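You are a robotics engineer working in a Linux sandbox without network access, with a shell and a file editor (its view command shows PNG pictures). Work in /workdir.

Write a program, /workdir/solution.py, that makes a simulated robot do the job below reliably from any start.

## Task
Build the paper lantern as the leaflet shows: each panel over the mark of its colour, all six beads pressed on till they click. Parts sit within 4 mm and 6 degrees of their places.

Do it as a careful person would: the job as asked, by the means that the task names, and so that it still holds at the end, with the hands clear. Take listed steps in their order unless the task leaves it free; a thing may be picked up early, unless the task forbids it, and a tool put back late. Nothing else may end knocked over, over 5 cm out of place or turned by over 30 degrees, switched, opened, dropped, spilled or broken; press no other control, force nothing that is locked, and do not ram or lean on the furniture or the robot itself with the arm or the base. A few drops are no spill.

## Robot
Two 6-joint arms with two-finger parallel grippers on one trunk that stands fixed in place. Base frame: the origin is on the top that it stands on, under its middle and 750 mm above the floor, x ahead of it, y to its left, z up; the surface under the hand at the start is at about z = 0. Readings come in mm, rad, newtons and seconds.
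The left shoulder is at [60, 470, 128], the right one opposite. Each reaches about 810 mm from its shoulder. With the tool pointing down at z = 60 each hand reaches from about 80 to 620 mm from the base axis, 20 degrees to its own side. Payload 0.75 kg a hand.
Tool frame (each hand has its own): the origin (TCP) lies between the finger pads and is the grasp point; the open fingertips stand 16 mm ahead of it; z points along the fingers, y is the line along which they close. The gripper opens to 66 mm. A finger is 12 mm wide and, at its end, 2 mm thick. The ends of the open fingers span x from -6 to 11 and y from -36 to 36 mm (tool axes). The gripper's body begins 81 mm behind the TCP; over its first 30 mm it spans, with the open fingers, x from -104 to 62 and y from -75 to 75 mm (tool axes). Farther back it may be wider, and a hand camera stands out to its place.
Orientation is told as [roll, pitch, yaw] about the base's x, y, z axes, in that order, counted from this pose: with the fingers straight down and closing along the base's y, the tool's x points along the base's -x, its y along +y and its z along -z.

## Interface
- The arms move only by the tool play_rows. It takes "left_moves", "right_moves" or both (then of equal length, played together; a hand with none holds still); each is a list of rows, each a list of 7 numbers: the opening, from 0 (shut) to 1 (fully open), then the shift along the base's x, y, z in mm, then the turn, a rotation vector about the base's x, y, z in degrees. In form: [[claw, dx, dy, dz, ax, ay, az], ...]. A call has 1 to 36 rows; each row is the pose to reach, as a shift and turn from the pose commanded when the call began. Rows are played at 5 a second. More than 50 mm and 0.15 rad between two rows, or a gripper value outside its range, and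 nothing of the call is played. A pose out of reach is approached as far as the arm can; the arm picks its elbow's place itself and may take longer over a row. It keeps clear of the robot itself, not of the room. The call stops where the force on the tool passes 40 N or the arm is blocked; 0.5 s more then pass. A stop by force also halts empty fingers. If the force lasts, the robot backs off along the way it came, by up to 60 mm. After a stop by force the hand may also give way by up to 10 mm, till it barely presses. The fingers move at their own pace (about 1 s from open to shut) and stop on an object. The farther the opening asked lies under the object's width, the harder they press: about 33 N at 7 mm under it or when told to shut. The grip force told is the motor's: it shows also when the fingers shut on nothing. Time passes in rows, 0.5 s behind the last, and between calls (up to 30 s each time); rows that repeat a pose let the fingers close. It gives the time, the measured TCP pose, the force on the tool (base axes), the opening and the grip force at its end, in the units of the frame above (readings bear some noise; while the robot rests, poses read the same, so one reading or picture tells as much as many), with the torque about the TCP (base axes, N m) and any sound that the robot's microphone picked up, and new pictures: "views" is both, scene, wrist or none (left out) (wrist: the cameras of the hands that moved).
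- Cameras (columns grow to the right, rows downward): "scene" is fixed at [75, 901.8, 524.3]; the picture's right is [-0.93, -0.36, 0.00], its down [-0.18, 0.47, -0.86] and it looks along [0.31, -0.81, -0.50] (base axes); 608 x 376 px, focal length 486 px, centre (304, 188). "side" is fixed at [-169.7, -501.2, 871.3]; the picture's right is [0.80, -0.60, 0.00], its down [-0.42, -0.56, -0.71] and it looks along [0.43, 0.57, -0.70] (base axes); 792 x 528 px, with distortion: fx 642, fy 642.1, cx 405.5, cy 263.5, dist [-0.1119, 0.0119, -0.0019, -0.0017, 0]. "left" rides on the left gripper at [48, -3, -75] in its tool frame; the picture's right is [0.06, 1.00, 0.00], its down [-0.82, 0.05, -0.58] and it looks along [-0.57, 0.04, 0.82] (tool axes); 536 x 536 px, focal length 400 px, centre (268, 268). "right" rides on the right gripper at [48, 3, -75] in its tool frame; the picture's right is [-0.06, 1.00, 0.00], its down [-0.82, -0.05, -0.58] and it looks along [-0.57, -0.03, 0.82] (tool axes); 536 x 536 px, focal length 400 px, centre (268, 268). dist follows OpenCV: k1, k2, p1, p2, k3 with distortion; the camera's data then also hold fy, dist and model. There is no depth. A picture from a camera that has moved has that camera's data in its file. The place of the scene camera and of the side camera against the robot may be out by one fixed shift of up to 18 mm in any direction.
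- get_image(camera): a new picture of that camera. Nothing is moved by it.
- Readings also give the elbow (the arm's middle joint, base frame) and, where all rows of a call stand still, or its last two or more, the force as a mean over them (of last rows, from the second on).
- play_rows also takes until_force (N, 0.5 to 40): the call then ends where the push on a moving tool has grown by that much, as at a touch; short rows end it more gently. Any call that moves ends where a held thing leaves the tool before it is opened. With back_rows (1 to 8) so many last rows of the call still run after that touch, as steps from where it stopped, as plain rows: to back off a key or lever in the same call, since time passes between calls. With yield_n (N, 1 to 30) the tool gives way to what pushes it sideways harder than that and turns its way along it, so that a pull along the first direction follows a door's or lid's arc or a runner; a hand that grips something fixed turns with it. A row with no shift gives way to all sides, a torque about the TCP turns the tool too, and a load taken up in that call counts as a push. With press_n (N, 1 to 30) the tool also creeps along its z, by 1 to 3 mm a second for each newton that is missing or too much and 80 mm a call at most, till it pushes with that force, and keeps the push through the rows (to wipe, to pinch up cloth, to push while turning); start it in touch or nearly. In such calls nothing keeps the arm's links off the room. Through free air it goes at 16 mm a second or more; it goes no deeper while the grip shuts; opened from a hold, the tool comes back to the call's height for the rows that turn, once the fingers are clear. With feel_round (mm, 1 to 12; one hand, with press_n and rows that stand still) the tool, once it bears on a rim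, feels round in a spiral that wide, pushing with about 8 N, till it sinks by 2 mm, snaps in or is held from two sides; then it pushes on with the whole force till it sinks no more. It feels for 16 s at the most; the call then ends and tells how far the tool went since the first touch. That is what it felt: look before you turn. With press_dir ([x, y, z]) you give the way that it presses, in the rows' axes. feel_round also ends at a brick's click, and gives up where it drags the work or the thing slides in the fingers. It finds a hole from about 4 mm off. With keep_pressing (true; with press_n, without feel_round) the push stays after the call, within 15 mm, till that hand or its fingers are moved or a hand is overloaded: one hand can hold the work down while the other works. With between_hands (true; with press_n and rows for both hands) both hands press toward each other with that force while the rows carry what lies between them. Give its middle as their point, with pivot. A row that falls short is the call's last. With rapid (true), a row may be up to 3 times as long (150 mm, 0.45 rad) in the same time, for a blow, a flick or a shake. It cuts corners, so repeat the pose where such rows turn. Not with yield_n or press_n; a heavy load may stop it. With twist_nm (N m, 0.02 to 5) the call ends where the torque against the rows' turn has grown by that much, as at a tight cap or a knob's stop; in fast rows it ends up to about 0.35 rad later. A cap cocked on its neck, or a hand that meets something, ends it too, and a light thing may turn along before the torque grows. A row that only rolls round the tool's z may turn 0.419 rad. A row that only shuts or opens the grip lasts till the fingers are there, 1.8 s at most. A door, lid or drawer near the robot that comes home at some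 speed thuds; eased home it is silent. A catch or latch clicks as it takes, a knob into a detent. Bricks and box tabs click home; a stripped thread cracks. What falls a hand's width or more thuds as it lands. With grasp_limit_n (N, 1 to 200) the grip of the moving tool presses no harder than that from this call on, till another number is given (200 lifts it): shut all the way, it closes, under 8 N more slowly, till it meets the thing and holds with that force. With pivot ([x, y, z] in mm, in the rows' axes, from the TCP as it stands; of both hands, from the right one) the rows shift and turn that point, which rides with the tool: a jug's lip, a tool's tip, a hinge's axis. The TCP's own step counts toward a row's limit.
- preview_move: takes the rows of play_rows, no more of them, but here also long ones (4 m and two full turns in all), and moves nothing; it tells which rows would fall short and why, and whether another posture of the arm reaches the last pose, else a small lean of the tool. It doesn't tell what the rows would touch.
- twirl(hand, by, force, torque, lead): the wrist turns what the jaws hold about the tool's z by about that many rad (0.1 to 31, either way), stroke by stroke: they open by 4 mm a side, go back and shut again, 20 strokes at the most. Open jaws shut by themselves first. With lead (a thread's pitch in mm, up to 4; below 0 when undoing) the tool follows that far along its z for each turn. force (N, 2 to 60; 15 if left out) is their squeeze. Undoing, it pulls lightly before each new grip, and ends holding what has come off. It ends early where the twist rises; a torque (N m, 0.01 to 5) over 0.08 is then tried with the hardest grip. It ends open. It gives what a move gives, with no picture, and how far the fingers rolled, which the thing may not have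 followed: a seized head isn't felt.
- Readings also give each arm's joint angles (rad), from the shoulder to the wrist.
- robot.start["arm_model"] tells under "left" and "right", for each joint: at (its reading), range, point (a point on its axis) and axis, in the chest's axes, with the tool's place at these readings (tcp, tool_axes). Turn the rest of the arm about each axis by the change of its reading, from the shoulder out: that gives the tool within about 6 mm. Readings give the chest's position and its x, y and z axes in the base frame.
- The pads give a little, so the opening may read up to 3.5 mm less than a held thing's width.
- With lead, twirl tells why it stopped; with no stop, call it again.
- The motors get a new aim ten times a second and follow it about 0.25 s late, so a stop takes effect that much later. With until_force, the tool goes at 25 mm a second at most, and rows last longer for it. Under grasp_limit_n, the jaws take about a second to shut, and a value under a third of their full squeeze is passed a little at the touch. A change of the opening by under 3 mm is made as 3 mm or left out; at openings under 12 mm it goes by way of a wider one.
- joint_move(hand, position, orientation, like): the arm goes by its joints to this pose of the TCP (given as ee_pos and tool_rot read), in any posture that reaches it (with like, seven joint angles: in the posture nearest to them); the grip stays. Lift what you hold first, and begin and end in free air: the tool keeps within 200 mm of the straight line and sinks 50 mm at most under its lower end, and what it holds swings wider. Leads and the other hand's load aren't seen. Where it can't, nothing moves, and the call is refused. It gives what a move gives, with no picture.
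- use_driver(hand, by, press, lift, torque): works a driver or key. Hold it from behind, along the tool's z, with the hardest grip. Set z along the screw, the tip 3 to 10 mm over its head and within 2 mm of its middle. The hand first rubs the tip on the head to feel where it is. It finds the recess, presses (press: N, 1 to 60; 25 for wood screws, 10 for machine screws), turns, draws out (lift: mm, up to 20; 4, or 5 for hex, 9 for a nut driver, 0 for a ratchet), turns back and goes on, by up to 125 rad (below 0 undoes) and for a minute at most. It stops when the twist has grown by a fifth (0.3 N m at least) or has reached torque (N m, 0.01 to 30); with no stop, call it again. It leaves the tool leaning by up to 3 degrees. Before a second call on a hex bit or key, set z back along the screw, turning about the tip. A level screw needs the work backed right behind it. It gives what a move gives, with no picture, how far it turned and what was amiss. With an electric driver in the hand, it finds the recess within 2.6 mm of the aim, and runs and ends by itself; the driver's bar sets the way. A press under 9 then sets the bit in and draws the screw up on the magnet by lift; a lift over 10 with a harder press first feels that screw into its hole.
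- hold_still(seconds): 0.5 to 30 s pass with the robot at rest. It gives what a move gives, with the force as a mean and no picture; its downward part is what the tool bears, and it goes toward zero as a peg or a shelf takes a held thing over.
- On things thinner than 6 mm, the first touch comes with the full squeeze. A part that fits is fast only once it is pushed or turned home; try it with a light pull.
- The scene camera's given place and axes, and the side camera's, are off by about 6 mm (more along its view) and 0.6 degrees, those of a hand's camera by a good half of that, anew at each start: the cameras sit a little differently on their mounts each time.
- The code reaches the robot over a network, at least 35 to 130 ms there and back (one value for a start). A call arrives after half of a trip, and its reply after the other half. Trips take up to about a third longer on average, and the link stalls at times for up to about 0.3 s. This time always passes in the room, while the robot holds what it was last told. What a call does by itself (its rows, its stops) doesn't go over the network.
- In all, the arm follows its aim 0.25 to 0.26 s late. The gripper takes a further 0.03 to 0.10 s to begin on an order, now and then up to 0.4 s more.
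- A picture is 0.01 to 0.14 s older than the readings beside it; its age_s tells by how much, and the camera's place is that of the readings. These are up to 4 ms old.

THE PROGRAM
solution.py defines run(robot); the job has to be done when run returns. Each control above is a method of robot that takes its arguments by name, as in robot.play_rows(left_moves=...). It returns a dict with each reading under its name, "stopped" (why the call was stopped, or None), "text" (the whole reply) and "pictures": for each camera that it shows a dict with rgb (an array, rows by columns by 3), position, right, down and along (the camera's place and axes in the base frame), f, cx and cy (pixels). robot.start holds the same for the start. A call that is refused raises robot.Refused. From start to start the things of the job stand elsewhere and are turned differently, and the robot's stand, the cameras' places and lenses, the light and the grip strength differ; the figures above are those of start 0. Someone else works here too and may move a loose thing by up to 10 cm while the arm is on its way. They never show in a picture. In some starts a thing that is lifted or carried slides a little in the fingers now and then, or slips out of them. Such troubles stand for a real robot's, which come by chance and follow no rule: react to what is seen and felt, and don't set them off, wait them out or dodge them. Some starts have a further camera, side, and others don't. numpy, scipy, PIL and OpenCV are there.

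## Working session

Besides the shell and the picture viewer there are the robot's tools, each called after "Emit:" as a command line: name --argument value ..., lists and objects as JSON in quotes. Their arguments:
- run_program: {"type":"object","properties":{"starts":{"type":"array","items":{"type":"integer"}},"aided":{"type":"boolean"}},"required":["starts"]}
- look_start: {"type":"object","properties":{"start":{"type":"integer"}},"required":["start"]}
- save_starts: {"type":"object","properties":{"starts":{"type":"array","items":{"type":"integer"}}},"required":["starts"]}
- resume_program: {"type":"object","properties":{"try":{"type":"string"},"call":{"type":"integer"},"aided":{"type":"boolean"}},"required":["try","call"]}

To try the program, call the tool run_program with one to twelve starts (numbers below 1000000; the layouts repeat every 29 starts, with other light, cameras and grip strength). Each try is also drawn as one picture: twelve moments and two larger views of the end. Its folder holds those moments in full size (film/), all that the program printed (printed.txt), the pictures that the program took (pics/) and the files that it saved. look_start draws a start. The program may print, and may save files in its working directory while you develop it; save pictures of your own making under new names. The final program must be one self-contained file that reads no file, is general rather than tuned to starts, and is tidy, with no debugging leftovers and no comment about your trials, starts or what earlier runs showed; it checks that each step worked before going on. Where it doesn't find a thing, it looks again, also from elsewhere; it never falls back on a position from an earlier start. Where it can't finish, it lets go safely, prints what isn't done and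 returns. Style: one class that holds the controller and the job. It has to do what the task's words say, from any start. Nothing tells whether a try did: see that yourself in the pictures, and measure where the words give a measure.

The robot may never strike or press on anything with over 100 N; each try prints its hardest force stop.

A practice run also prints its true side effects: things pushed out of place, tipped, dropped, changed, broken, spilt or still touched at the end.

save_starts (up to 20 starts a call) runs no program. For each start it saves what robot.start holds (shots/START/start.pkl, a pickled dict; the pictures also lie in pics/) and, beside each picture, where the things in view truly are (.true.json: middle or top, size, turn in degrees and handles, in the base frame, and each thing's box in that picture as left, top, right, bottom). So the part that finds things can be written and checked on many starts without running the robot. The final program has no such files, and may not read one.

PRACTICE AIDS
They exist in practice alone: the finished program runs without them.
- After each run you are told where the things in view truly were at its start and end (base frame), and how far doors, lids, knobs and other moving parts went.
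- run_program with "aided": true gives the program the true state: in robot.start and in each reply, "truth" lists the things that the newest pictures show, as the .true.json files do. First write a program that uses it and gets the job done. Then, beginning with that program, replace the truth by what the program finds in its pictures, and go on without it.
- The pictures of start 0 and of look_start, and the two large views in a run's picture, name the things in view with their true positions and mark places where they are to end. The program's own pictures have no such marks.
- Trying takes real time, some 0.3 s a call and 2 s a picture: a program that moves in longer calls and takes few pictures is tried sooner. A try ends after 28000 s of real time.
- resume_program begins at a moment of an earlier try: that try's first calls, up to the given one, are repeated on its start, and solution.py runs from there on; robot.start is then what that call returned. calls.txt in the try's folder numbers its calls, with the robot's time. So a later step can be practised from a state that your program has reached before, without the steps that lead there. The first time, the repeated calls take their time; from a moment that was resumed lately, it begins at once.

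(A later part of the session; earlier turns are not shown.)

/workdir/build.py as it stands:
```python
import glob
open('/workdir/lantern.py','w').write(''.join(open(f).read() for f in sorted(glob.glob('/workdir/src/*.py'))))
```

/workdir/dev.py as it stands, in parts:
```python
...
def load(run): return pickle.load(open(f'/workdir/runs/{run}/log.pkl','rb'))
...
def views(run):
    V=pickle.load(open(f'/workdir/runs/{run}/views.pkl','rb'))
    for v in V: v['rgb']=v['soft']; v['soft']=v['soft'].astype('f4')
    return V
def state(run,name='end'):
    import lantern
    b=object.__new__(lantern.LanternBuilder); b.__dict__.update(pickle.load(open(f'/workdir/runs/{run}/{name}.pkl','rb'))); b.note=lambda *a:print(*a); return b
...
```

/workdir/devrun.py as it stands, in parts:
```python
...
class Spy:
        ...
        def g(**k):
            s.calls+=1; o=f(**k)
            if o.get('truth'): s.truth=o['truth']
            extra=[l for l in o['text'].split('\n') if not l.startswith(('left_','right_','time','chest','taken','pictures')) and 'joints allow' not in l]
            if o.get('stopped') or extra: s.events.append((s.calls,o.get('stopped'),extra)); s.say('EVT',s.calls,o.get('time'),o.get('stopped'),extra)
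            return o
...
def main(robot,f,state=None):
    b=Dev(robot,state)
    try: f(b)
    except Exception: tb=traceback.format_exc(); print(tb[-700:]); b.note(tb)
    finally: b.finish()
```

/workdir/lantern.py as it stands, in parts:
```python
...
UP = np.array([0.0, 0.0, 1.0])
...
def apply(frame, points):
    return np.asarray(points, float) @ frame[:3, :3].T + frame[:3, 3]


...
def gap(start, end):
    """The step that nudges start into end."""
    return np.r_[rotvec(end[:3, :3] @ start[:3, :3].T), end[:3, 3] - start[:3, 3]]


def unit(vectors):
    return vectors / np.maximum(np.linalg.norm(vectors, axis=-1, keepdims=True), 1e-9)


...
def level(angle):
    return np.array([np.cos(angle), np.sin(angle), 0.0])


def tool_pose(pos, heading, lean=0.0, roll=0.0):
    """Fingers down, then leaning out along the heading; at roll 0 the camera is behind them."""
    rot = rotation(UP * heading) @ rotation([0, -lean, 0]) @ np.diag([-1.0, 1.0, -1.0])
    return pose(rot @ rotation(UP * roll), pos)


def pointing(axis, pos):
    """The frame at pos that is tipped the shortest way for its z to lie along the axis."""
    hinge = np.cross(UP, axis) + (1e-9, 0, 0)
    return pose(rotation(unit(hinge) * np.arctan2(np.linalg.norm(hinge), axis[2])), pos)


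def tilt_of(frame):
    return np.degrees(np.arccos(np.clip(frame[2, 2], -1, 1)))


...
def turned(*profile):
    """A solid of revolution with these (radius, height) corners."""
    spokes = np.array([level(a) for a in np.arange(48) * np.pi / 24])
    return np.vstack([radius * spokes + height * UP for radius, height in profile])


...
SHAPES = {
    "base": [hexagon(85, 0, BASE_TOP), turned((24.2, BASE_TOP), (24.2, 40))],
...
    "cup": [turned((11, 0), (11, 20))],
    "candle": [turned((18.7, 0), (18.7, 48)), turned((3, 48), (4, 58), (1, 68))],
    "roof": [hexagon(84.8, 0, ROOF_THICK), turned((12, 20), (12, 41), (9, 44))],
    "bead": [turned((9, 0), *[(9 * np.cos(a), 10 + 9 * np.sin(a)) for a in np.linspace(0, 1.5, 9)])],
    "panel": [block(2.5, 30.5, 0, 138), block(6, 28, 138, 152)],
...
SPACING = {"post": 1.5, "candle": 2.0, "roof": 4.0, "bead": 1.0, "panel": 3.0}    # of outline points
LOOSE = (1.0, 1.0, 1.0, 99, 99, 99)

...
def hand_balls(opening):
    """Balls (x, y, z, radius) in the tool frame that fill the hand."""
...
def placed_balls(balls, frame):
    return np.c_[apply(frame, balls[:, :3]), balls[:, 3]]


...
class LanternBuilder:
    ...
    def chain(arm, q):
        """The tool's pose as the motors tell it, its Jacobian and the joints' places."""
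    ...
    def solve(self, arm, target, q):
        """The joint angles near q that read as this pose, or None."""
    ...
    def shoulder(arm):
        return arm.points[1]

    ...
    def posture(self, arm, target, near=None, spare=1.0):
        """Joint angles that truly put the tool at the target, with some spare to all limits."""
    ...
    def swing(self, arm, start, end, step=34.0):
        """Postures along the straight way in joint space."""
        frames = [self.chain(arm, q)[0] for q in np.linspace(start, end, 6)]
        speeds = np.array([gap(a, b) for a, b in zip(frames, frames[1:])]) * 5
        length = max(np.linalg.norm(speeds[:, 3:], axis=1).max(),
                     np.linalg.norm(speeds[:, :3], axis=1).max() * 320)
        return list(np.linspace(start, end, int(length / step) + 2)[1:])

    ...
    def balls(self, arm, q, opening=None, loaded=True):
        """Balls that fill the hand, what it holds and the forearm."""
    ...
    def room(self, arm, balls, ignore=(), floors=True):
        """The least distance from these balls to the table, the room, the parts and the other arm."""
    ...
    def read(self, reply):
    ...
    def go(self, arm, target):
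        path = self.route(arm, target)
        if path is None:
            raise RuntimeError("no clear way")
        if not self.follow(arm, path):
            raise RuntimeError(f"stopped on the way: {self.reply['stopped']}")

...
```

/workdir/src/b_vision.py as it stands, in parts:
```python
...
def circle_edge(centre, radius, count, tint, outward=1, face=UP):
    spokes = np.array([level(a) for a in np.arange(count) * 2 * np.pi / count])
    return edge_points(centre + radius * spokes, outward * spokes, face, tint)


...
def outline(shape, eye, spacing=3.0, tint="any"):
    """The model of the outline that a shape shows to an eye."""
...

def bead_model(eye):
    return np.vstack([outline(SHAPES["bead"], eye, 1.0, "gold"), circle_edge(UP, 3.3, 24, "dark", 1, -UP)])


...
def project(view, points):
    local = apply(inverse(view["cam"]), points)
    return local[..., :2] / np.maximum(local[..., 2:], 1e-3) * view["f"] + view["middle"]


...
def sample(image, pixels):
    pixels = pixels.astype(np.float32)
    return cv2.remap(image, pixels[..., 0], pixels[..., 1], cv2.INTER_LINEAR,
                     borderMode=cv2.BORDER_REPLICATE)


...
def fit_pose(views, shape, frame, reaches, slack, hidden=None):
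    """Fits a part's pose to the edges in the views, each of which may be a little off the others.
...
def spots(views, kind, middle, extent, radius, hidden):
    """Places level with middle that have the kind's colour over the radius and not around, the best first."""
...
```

```bash
cd /workdir; python3 - <<'E'
s=open('src/a_head.py').read()
i=s.index('    "bead": [turned('); j=s.index('    "panel": [block')
s=s[:i]+'''    "bead": [turned((7.5, 0), (8.6, 2.4), (8.9, 6), (8.9, 9), (8.7, 12.2), (7.5, 15.2), (5.5, 17.2), (3, 18.5),
                    (0.5, 19))],
'''+s[j:]
s=s.replace('[turned((18.7, 0), (18.7, 48)), turned((3, 48), (4, 58), (1, 68))]','[turned((18.9, 0), (18.9, 48)), turned((2.5, 48), (4.2, 56), (3, 63), (0.7, 68))]')
s=s.replace('''SPACING = {"post": 1.5, "candle": 2.0, "roof": 4.0, "bead": 1.0, "panel": 3.0}    # of outline points\n''','')
open('src/a_head.py','w').write(s)
s=open('src/b_vision.py').read()
s=s.replace('''def bead_model(eye):
    return np.vstack([outline(SHAPES["bead"], eye, 1.0, "gold"), circle_edge(UP, 3.3, 24, "dark", 1, -UP)])
''','''def post_model(eye):
    return outline(SHAPES["post"], eye, 1.5)


def bead_model(eye):
    return outline(SHAPES["bead"], eye, 1.0, "gold")


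def candle_model(eye):
    return np.vstack([outline(SHAPES["candle"][:1], eye, 2.5), outline(SHAPES["candle"][1:], eye, 1.5, "gold")])
''')
s+='''

def hole_evidence(views, frame):
    """From -1 to 1: whether a bead's hole is dark in the views that should show it."""
    votes = []
    for view in views:
        if unit(frame[:3, 3] - view["cam"][:3, 3]) @ frame[:3, 2] > 0.45:
            places = np.vstack([UP, circle_edge((0, 0, 0), 6, 12, "any")[:, :3]])
            red = sample(view["soft"], project(view, apply(frame, places))[None])[0, :, 0]
            votes.append(np.clip((0.55 - red[0] / np.median(red[1:])) / 0.15, -1, 1))
    return np.mean(votes) if votes else 0.0


def resting_poses(kind, eye, ray):
    """The ways a bead or the candle may rest, on the table or a board, with its middle on a ray."""
    middle, tilts = {"bead": (9.0, ((1.5, 10), (2.2, 8), (2.8, 3))), "candle": (24.0, ((1.57, 12),))}[kind]
    axes = [UP] + [np.cos(tilt) * UP + np.sin(tilt) * level(k * 2 * np.pi / count)
                   for tilt, count in tilts for k in range(count)]
    return axes, middle
'''
s=s[:s.index('\n\ndef resting_poses')]
s+='''

def meeting(views, kind, spot, radius):
    """Where the lines of sight to a patch of the kind's colour near the spot meet."""
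    normal = np.diag([1e-3, 1e-3, 0.03])
    pull = normal @ spot
    for view in views:
        found = spots([view], kind, spot, (4 * radius, 4 * radius), radius, lambda _, grid: grid[:, 2] < 0)
        for _, place in [item for item in found if np.linalg.norm(item[1] - spot) < 1.7 * radius][:1]:
            ray = unit(place - view["cam"][:3, 3])
            across = np.eye(3) - np.outer(ray, ray)
            normal, pull = normal + across, pull + across @ place
    return np.linalg.solve(normal, pull)


def tipped_axes(*tilts):
    """Up, and for each (tilt, count) so many directions all round at that tilt."""
    return [UP] + [np.cos(tilt) * UP + np.sin(tilt) * level(k * 2 * np.pi / count)
                   for tilt, count in tilts for k in range(count)]
'''
open('src/b_vision.py','w').write(s)
E
python3 build.py; cat > t2.py <<'E'
from dev import *
from lantern import *
import time
G=[]
for r in ('018_start8','016_start17','017_start20'):
    V=views(r)
    for i in range(0,len(V),3):
        if not (r=='017_start20' and i>=12): G.append((r,i,V[i:i+3]))
for r,i,vs in G:
    kind=vs[0]['tag']; t=time.time()
    R,mid,model,axes=(9,9,bead_model,tipped_axes((1.5,10),(2.2,8),(2.8,3))) if kind=='bead' else (19,24,candle_model,tipped_axes((.26,4),(1.57,12)))
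    c=meeting(vs,kind,vs[0]['spot'],R)
    F=[fit_pose(vs,model,pointing(a,c-mid*a),(12,8,5,3,2,2),(.3,.3,.3,9,9,9)) for a in axes]
    for f in F: f.score=f.share+(.2*hole_evidence(vs,f.frame) if kind=='bead' else 0)
    F.sort(key=lambda f:-f.score); f=F[0]; nx=[x for x in F if x.frame[:3,2]@f.frame[:3,2]<.9][0]
    print(r,i,kind,c.round(1),apply(f.frame,(0,0,mid)).round(1),'tilt %.0f share %.2f score %.2f next %.2f (tilt %.0f) t%.1f'%(tilt_of(f.frame),f.share,f.score,nx.score,tilt_of(nx.frame),time.time()-t))
E
python3 t2.py
```

```text
018_start8 0 candle [268.5 358.4  43.9] [265.1 355.4  33.2] tilt 0 share 0.65 score 0.65 next 0.17 (tilt 96) t1.0
018_start8 3 bead [226.8 477.   12.9] [226.8 476.9  16.9] tilt 3 share 0.72 score 0.72 next 0.51 (tilt 178) t0.9
018_start8 6 bead [443.3 473.3  11.1] [441.2 473.2  16.7] tilt 1 share 0.58 score 0.58 next 0.41 (tilt 83) t0.8
018_start8 9 bead [190.8 365.1  12.1] [190.  365.3   9. ] tilt 2 share 0.61 score 0.61 next 0.40 (tilt 176) t1.3
018_start8 12 bead [426.7 577.1   5.7] [425.9 577.7   9.7] tilt 154 share 0.67 score 0.87 next 0.64 (tilt 26) t1.4
018_start8 15 bead [325.2 571.7   9. ] [325.2 571.4   9.1] tilt 129 share 0.67 score 0.87 next 0.63 (tilt 53) t1.4
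018_start8 18 bead [191.  331.9  10.1] [190.5 332.1   8.1] tilt 85 share 0.60 score 0.60 next 0.39 (tilt 70) t1.5
016_start17 0 candle [283.7 642.1  31.1] [284.4 643.   20.5] tilt 91 share 0.60 score 0.60 next 0.49 (tilt 89) t1.0
016_start17 3 bead [231.  505.5  12.7] [231.1 504.9  17. ] tilt 2 share 0.73 score 0.73 next 0.53 (tilt 178) t1.3
016_start17 6 bead [283.8 477.8  11.6] [283.3 477.9  17. ] tilt 1 share 0.69 score 0.69 next 0.46 (tilt 178) t1.2
016_start17 9 bead [188.5 550.7  16.7] [187.4 551.2  17.2] tilt 5 share 0.68 score 0.68 next 0.47 (tilt 175) t0.7
016_start17 12 bead [343.4 442.9  11.1] [343.2 443.1  17. ] tilt 2 share 0.70 score 0.70 next 0.46 (tilt 179) t1.0
016_start17 15 bead [225.2 395.7  13.3] [224.6 394.6  16.8] tilt 2 share 0.72 score 0.72 next 0.51 (tilt 177) t1.5
016_start17 18 bead [184.9 411.6  18.4] [183.2 412.2  17.2] tilt 10 share 0.64 score 0.64 next 0.46 (tilt 170) t0.8
017_start20 0 candle [205.3 411.4  46.2] [205.2 406.8  33.1] tilt 0 share 0.61 score 0.61 next 0.13 (tilt 92) t0.7
017_start20 3 bead [316.9 328.9   9.9] [317.2 328.7  16.3] tilt 4 share 0.63 score 0.63 next 0.43 (tilt 175) t0.7
017_start20 6 bead [372.5 475.5  11.6] [372.  475.   16.9] tilt 1 share 0.64 score 0.64 next 0.35 (tilt 180) t0.7
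017_start20 9 bead [357.7 395.7   9.3] [358.2 395.4  16.3] tilt 1 share 0.69 score 0.69 next 0.44 (tilt 178) t0.7
```

```bash
cd /workdir; cat > solution.py <<'E'
import sys; sys.path.insert(0,'/workdir')
from devrun import *
def job(b):
    L,R=b.left,b.right
    b.floors['left']=100
    b.go(L,tool_pose((300,470,220),0))
    rng=np.random.default_rng(0); out=[]; b.robot.say=lambda *a:None
    while len(out)<260:
        a=rng.uniform(-1,.8); r=rng.uniform(100,200)
        T=tool_pose(b.shoulder(L)*(1,1,0)+r*level(a)+UP*rng.choice([18,25,70]),a+rng.uniform(-2.6,2.6),rng.choice([0,0,-.3,.3,.75,-.6]))
        q=b.posture(L,T,spare=.3)
        if q is None: continue
        B=b.balls(L,q,28); d=b.room(L,B,floors=False)
        if not -12<d<40: continue
        first=b.chain(L,L.command)[0]; P=b.swing(L,L.command,q,150)
        rows=[[.42,*g[3:].tolist(),*np.degrees(g[:3]).tolist()] for g in (gap(first,b.chain(L,x)[0]) for x in P)]
        o=b.robot._r.preview_move(left_moves=rows); b.robot.calls+=1
        out.append((q,d,o['text'],len(rows),{k:v for k,v in o.items() if k not in('text','pictures')}))
    pickle.dump(out,open('log.pkl','wb'))
def run(robot): main(robot,job)
E
```

```text
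(no output)
```

Emit:
resume_program --try "014_start8" --call 64 --aided true

```text
start 8: the program ran to its end; ended at 123 s after 261 calls; force stops 0; side effects: none; picture: runs/019_start8/film.png
truly, at the start (base frame, mm): lantern base middle [280.0, 165.0, 20.0], turned -83.0 degrees; bamboo post middle [470.0, 505.0, 90.0], turned -90.0 degrees; bamboo post middle [470.0, 430.0, 90.0], turned -90.0 degrees; bamboo post middle [470.0, 355.0, 90.0], turned -90.0 degrees; bamboo post middle [410.0, 505.0, 90.0], turned -90.0 degrees; bamboo post middle [410.0, 430.0, 90.0], turned -90.0 degrees; bamboo post middle [410.0, 355.0, 90.0], turned -90.0 degrees; battery candle middle [256.0, 355.0, 42.0], turned -167.0 degrees; lantern roof middle [181.0, -109.0, 30.0], turned 174.0 degrees; red lantern panel middle [474.0, -77.0, 84.0], turned -93.0 degrees; yellow lantern panel middle [428.0, -75.0, 84.0], turned -93.0 degrees; green lantern panel middle [383.0, -73.0, 84.0], turned -93.0 degrees; red lantern panel middle [424.0, -165.0, 84.0], turned -93.0 degrees; yellow lantern panel middle [378.0, -163.0, 84.0], turned -93.0 degrees; green lantern panel middle [470.0, -167.0, 84.0], turned -93.0 degrees; gold bead middle [316.0, 572.0, 9.0], turned -57.0 degrees
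truly, at the end (base frame, mm): lantern base middle [280.0, 165.0, 20.0], turned -83.0 degrees; bamboo post middle [470.0, 505.0, 90.0], turned -90.0 degrees; bamboo post middle [470.0, 430.0, 90.0], turned -90.0 degrees; bamboo post middle [470.0, 355.0, 90.0], turned -90.0 degrees; bamboo post middle [410.0, 505.0, 90.0], turned -90.0 degrees; bamboo post middle [410.0, 430.0, 90.0], turned -90.0 degrees; bamboo post middle [410.0, 355.0, 90.0], turned -90.0 degrees; battery candle middle [256.0, 355.0, 42.0], turned -167.0 degrees; lantern roof middle [181.0, -109.0, 30.0], turned 174.0 degrees; red lantern panel middle [474.0, -77.0, 84.0], turned -93.0 degrees; yellow lantern panel middle [428.0, -75.0, 84.0], turned -93.0 degrees; green lantern panel middle [383.0, -73.0, 84.0], turned -93.0 degrees; red lantern panel middle [424.0, -165.0, 84.0], turned -93.0 degrees; yellow lantern panel middle [378.0, -163.0, 84.0], turned -93.0 degrees; green lantern panel middle [470.0, -167.0, 84.0], turned -93.0 degrees; gold bead middle [316.0, 572.0, 9.0], turned -57.0 degrees
```

```bash
cd /workdir; python3 - <<'E'
from dev import *
from lantern import *
O=load('019_start8'); b=state('019_start8'); L=b.left
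print(O[0][2][:300],list(O[0][4])); print([o[2][:330] for o in O if 'body' in o[2]][:1])
bad=np.array(['body' in o[2] for o in O]); d=np.array([o[1] for o in O]); print(bad.mean(),np.sort(d[bad])[-12:],np.sort(d[~bad])[:12])
import matplotlib
E
```

```text
left hand would fall short: row 5, 6 (row 5: the arm would meet the robot's body; short by 23.0 mm and 0.244 rad; no clear posture reaches the last pose from here) ['stopped', 'left hand would fall short', 'truth']
["left hand would fall short: row 5, 6 (row 5: the arm would meet the robot's body; short by 23.0 mm and 0.244 rad; no clear posture reaches the last pose from here)"]
0.7423076923076923 [26.52 28.8  28.9  30.13 30.77 31.93 32.77 33.57 35.08 35.13 38.25 39.98] [1.16 1.17 1.17 1.17 1.17 1.18 1.18 1.18 1.18 1.18 1.18 1.71]Traceback (most recent call last):
  File "<stdin>", line 6, in <module>
ModuleNotFoundError: No module named 'matplotlib'
```

```bash
cd /workdir; cat > t3.py <<'E'
from dev import *
from lantern import *
O=load('019_start8'); b=state('019_start8'); L=b.left
bad=np.array(['body' in o[2] for o in O]); S=b.shoulder(L)
rows=[]
for o,x in zip(O,bad):
    q=o[0]; T,_,J=b.chain(L,q); B=placed_balls(hand_balls(28),T); r=np.hypot(*(B[:,:2]-S[:2]).T)-B[:,3]
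    u=unit(J[2]-S); t=np.clip((B[:,:3]-S)@u,0,300); du=np.linalg.norm(B[:,:3]-S-t[:,None]*u,axis=1)-B[:,3]
    low=B[:,2]-B[:,3]<35; mid=(B[:,2]-B[:,3]<110)
    rows.append((x,r[low].min() if low.any() else 999,r[mid].min(),du.min(),np.hypot(*(T[:2,3]-S[:2])),T[2,3],np.degrees(np.arccos(-T[2,2])),q[2],q[4],q[5],np.linalg.norm(J[4]-S)))
R=np.array(rows)
np.set_printoptions(precision=1)
print('good min',R[~bad].min(0))
for k in (1,2,3,7,10):
    print(k,np.sort(R[~bad,k])[:6],np.sort(R[~bad,k])[-3:])
g=R[~bad].min(0); un=bad&(R[:,1]>=g[1])&(R[:,2]>=g[2])&(R[:,3]>=g[3]); print(un.sum()); print(R[un][:30])
E
python3 t3.py
```

```text
good min [  0.  118.8  69.9  66.9 136.4  18.1   3.4   2.2   0.8  -2.9 123.7]
1 [118.8 119.4 131.6 132.6 133.8 136.4] [999. 999. 999.]
2 [69.9 80.5 81.2 84.  89.4 95.4] [164.  165.  176.2]
3 [66.9 67.8 70.9 73.6 74.3 77.9] [161.9 168.8 172.3]
7 [2.2 2.2 2.3 2.3 2.3 2.3] [2.8 2.9 2.9]
10 [123.7 127.1 149.3 156.2 158.5 169.5] [307.8 319.7 322.2]
71
[[  1.  121.1  88.8  92.2 144.4  18.3   3.6   2.7   0.9  -0.4 180.4]
 [  1.  139.9 100.1 105.4 178.3  30.7  45.5   2.6   1.1  -2.6 211.4]
 [  1.  139.   92.1 100.6 184.5  21.2  36.1   2.9   0.8   0.9 144.8]
 [  1.  999.   99.1 101.5 121.8  78.8  46.5   2.5   1.5   2.8 250.7]
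 [  1.  141.6 137.8 110.1 164.6  21.3  20.    2.5   1.1  -2.7 239.4]
 [  1.  122.2  92.4  94.2 146.4  25.4   3.6   2.7   0.9  -0.4 185.7]
 [  1.  120.9  77.6  84.4 161.4  24.8  37.7   2.7   1.   -0.6 180.7]
 [  1.  126.4  94.3  95.9 157.   25.8   3.4   2.7   0.9   1.1 194.4]
 [  1.  999.  115.6  82.8 157.4  73.1  19.8   2.6   1.2  -1.2 212.9]
 [  1.  999.  120.7  91.6 160.2  70.6   3.7   2.6   1.1   1.4 223.1]
 [  1.  999.   87.9  78.9 124.6  70.8   3.7   2.7   1.2  -0.5 197.1]
 [  1.  130.4  76.8  86.5 178.2  33.7  46.3   2.9   1.    2.5 128.4]
 [  1.  999.   78.4  78.8 102.6  74.4  20.9   2.6   1.4  -0.3 212.8]
 [  1.  138.1  90.2  92.9 171.1  27.5  19.1   2.7   0.9   1.8 186.8]
 [  1.  133.  110.  113.2 159.2  29.4  36.7   2.5   1.2   0.5 232.7]
 [  1.  999.   77.2  77.5 101.2  74.4  20.9   2.6   1.4  -0.3 211.9]
 [  1.  999.  106.9  74.3 148.   73.1  35.7   2.6   1.3   0.8 206.7]
 [  1.  148.  108.6 111.4 179.6  23.5  15.7   2.7   0.7  -1.3 176.5]
 [  1.  120.3  84.7  86.5 151.1  25.3   3.6   2.7   0.9  -2.  189.7]
 [  1.  128.7  94.   99.5 158.6  23.   15.1   2.8   0.7  -1.1 153.1]
 [  1.  128.3 107.5 109.4 153.4  28.8  20.7   2.6   1.1  -0.6 218.2]
 [  1.  122.3  89.3  92.6 152.4  23.2  15.3   2.8   0.7  -1.2 149.2]
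 [  1.  158.7 102.6 112.  187.   14.9  14.    2.8   0.5   0.2 161.3]
 [  1.  125.8  99.4 101.8 155.6  18.2   3.6   2.7   0.8   2.3 190. ]
 [  1.  122.9  72.6  72.7 149.   18.5   3.5   2.7   0.8  -2.5 184.2]
 [  1.  127.6  91.4  96.3 168.1  17.4  16.7   2.8   0.8  -1.6 171.1]
 [  1.  143.9 114.2 115.8 169.6  26.8  19.1   2.6   1.   -2.4 227.2]
 [  1.  120.   95.1  96.7 149.3  25.3   3.6   2.7   0.9   0.9 188.1]
 [  1.  999.   84.9  85.2 112.   74.7  20.6   2.6   1.3  -0.4 217.9]
 [  1.  135.7 108.6 108.7 165.3  18.2   3.6   2.7   0.8   2.3 198.6]]
```

```bash
cd /workdir; ls; wc -l src/*.py; cat src/a_head.py
```

```text
__pycache__
build.py
cal1.py
cal2.py
cal3.py
dev.py
devrun.py
lantern.py
pics
runs
shots
solution.py
src
start0
t1.py
t2.py
t3.py
v
  204 src/a_head.py
  364 src/b_vision.py
  399 src/c_control.py
    4 src/z_tail.py
  971 total
"""Builds the paper lantern: posts, candle, roof, beads, then the red, yellow and green panels."""
import functools
import itertools
from types import SimpleNamespace as Record

import cv2
import numpy as np
from scipy.spatial import ConvexHull
from scipy.spatial.distance import cdist
from scipy.spatial.transform import Rotation

JOINTS = [0, 1, 3, 4, 5, 6]
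UP = np.array([0.0, 0.0, 1.0])
OPENING = 66.0
BAND = np.array([4.0, 10.0, 8.0, 3.5, 3.5, 4.0]) / 1000    # half the dead band of each joint, rad
FINGER = np.array([(7.5, -0.5, 17), (7.5, 3.5, 17), (-7, -0.5, 17), (19, 22, -30), (17, 70, -45),
                   (-15, 70, -55), (-33, 4, -55)])    # what hides the hand camera's view
AREAS = {"left": (250, 900), "middle": (20, 250), "right": (-900, 20)}    # strips of the table, by y

# The kit, in mm. A part's frame has its origin under its middle; a hexagon has a corner on x.
BASE_TOP = 32.0
POST_CIRCLE = 82.0
SLOT_APOTHEM = 71.0
ROOF_THICK = 8.0

# Colour weights that are higher inside a feature than around it.
TINT = {"red": (1.0, -0.6, -0.4), "yellow": (0.3, 0.7, -0.8), "green": (-0.6, 1.0, -0.2),
        "gold": (0.55, 0.1, -1.0), "dark": (-0.4, -0.3, -0.3), "any": (0.0, 0.0, 0.0)}


# ---------------------------------------------------------------- geometry

def pose(rot=None, pos=(0, 0, 0)):
    out = np.eye(4)
    out[:3, 3] = pos
    if rot is not None:
        out[:3, :3] = rot
    return out


def rotation(vector):
    return cv2.Rodrigues(np.asarray(vector, float))[0]


def rotvec(rot):
    return Rotation.from_matrix(rot[:3, :3]).as_rotvec()


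def yawed(angle, pos=(0, 0, 0)):
    return pose(rotation(UP * angle), pos)


def yaw_of(frame):
    return np.arctan2(frame[1, 0], frame[0, 0])


def inverse(frame):
    return pose(frame[:3, :3].T, -frame[:3, :3].T @ frame[:3, 3])


def apply(frame, points):
    return np.asarray(points, float) @ frame[:3, :3].T + frame[:3, 3]


def shifted(frame, shift):
    return pose(frame[:3, :3], frame[:3, 3] + shift)


def nudged(frame, step):
    """The frame turned about its own origin by step[:3] and shifted by step[3:]."""
    return pose(rotation(step[:3]) @ frame[:3, :3], frame[:3, 3] + step[3:])


def gap(start, end):
    """The step that nudges start into end."""
    return np.r_[rotvec(end[:3, :3] @ start[:3, :3].T), end[:3, 3] - start[:3, 3]]


def unit(vectors):
    return vectors / np.maximum(np.linalg.norm(vectors, axis=-1, keepdims=True), 1e-9)


def wrap(angle, period=2 * np.pi):
    return (angle + period / 2) % period - period / 2


def level(angle):
    return np.array([np.cos(angle), np.sin(angle), 0.0])


def tool_pose(pos, heading, lean=0.0, roll=0.0):
    """Fingers down, then leaning out along the heading; at roll 0 the camera is behind them."""
    rot = rotation(UP * heading) @ rotation([0, -lean, 0]) @ np.diag([-1.0, 1.0, -1.0])
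    return pose(rot @ rotation(UP * roll), pos)


def pointing(axis, pos):
    """The frame at pos that is tipped the shortest way for its z to lie along the axis."""
    hinge = np.cross(UP, axis) + (1e-9, 0, 0)
    return pose(rotation(unit(hinge) * np.arctan2(np.linalg.norm(hinge), axis[2])), pos)


def tilt_of(frame):
    return np.degrees(np.arccos(np.clip(frame[2, 2], -1, 1)))


def lever(point, origin):
    """Maps a (turn, shift) step about origin to the same step about point."""
    out = np.eye(6)
    out[3:, :3] = np.cross(np.eye(3), point - origin).T
    return out



# ---------------------------------------------------------------- shapes
# A shape is a list of convex pieces, each a cloud of points in the part's frame.

def turned(*profile):
    """A solid of revolution with these (radius, height) corners."""
    spokes = np.array([level(a) for a in np.arange(48) * np.pi / 24])
    return np.vstack([radius * spokes + height * UP for radius, height in profile])


def block(half_x, half_y, low, high):
    return np.array(list(itertools.product((-half_x, half_x), (-half_y, half_y), (low, high))), float)


def hexagon(apothem, low, high):
    return np.array([apothem / np.cos(np.pi / 6) * level(k * np.pi / 3) + z * UP
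                     for k in range(6) for z in (low, high)])


SHAPES = {
    "base": [hexagon(85, 0, BASE_TOP), turned((24.2, BASE_TOP), (24.2, 40))],
    "post": [turned((4.2, 0), (6, 2), (6, 143.5)), turned((3, 143.5), (3, 160), (1.2, 164))],
    "cup": [turned((11, 0), (11, 20))],
    "candle": [turned((18.9, 0), (18.9, 48)), turned((2.5, 48), (4.2, 56), (3, 63), (0.7, 68))],
    "roof": [hexagon(84.8, 0, ROOF_THICK), turned((12, 20), (12, 41), (9, 44))],
    "bead": [turned((7.5, 0), (8.6, 2.4), (8.9, 6), (8.9, 9), (8.7, 12.2), (7.5, 15.2), (5.5, 17.2), (3, 18.5),
                    (0.5, 19))],
    "panel": [block(2.5, 30.5, 0, 138), block(6, 28, 138, 152)],
    "foot": [turned((105, 0), (105, 12)), turned((68, 12), (68, 90)), turned((55, 90), (55, 190))]}
LOOSE = (1.0, 1.0, 1.0, 99, 99, 99)


def distance(shape, frame, points):
    """How far each point is from the round or boxed bounds of the shape's pieces."""
    local, nearest = apply(inverse(frame), points), np.inf
    for piece in shape:
        low, high = piece.min(0), piece.max(0)
        outside = np.maximum(local - high, low - local)
        if len(piece) > 8:
            outside[..., 0] = np.linalg.norm(local[..., :2], axis=-1) - high[0]
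            outside = outside[..., ::2]
        nearest = np.minimum(nearest, np.linalg.norm(np.maximum(outside, 0), axis=-1)
                             + np.minimum(outside.max(-1), 0))
    return nearest


@functools.lru_cache
def hand_balls(opening):
    """Balls (x, y, z, radius) in the tool frame that fill the hand."""
    balls = [(52, 0, -80, 15), (30, 0, -82, 12), (-40, 0, -122, 20), (-64, 0, -117, 26), (-83, 0, -110, 26)]
    balls += [(0, 0, z, 31) for z in range(-110, -215, -25)]
    balls += [(x, y, -80, 13) for x in (-6, 6) for y in np.linspace(-64, 64, 9)]
    for z, half_width, thick in ((14.5, 6.5, 3), (10, 8, 5), (4, 10, 7.5), (-4, 13, 11), (-15, 17, 16),
                                 (-28, 22, 21), (-43, 28, 26), (-58, 22, 22)):
        radius = thick / 2
        balls += [(k * (half_width - radius), side * (opening / 2 + radius), z, radius)
                  for k in (-1, 0, 1) for side in (-1, 1)]
    return np.array(balls, float)


def placed_balls(balls, frame):
    return np.c_[apply(frame, balls[:, :3]), balls[:, 3]]


def skin(shape):
    """Small balls all over a shape."""
    points = np.vstack([np.linspace(first, second, int(np.linalg.norm(second - first) / 12) + 2)
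                        for piece in shape
                        for first, second in itertools.combinations(piece[::6 if len(piece) > 12 else 1], 2)])
    cells = np.unique(np.floor(points / 13), axis=0, return_index=True)[1]
    return np.c_[points[cells], np.full(len(cells), 1.0)]


SKINS = {kind: skin(SHAPES[kind]) for kind in ("post", "candle", "roof", "bead", "panel")}
PLANES = {kind: [np.unique(ConvexHull(piece[::4 if len(piece) > 12 else 1]).equations.round(3), axis=0)
                 for piece in shape] for kind, shape in SHAPES.items()}
BOUNDS = {kind: (UP * shape[-1][:, 2].max() / 2,
                 np.linalg.norm(np.vstack(shape) - UP * shape[-1][:, 2].max() / 2, axis=1).max() + 1)
          for kind, shape in SHAPES.items()}


def covered(kind, frame, eye, points):
    """Which points a part hides from an eye."""
    eye, points = apply(inverse(frame), eye), apply(inverse(frame), points)
    rays = points - eye - 2.5 * unit(points - eye)
    hidden = np.zeros(len(points), bool)
    for planes in PLANES[kind]:
        rate = rays @ planes[:, :3].T + 1e-9
        cross = (0.6 - planes[:, 3] - planes[:, :3] @ eye) / rate
        hidden |= np.where(rate < 0, cross, 0).max(1) < np.where(rate > 0, cross, 1).min(1).clip(max=1)
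    return hidden
```

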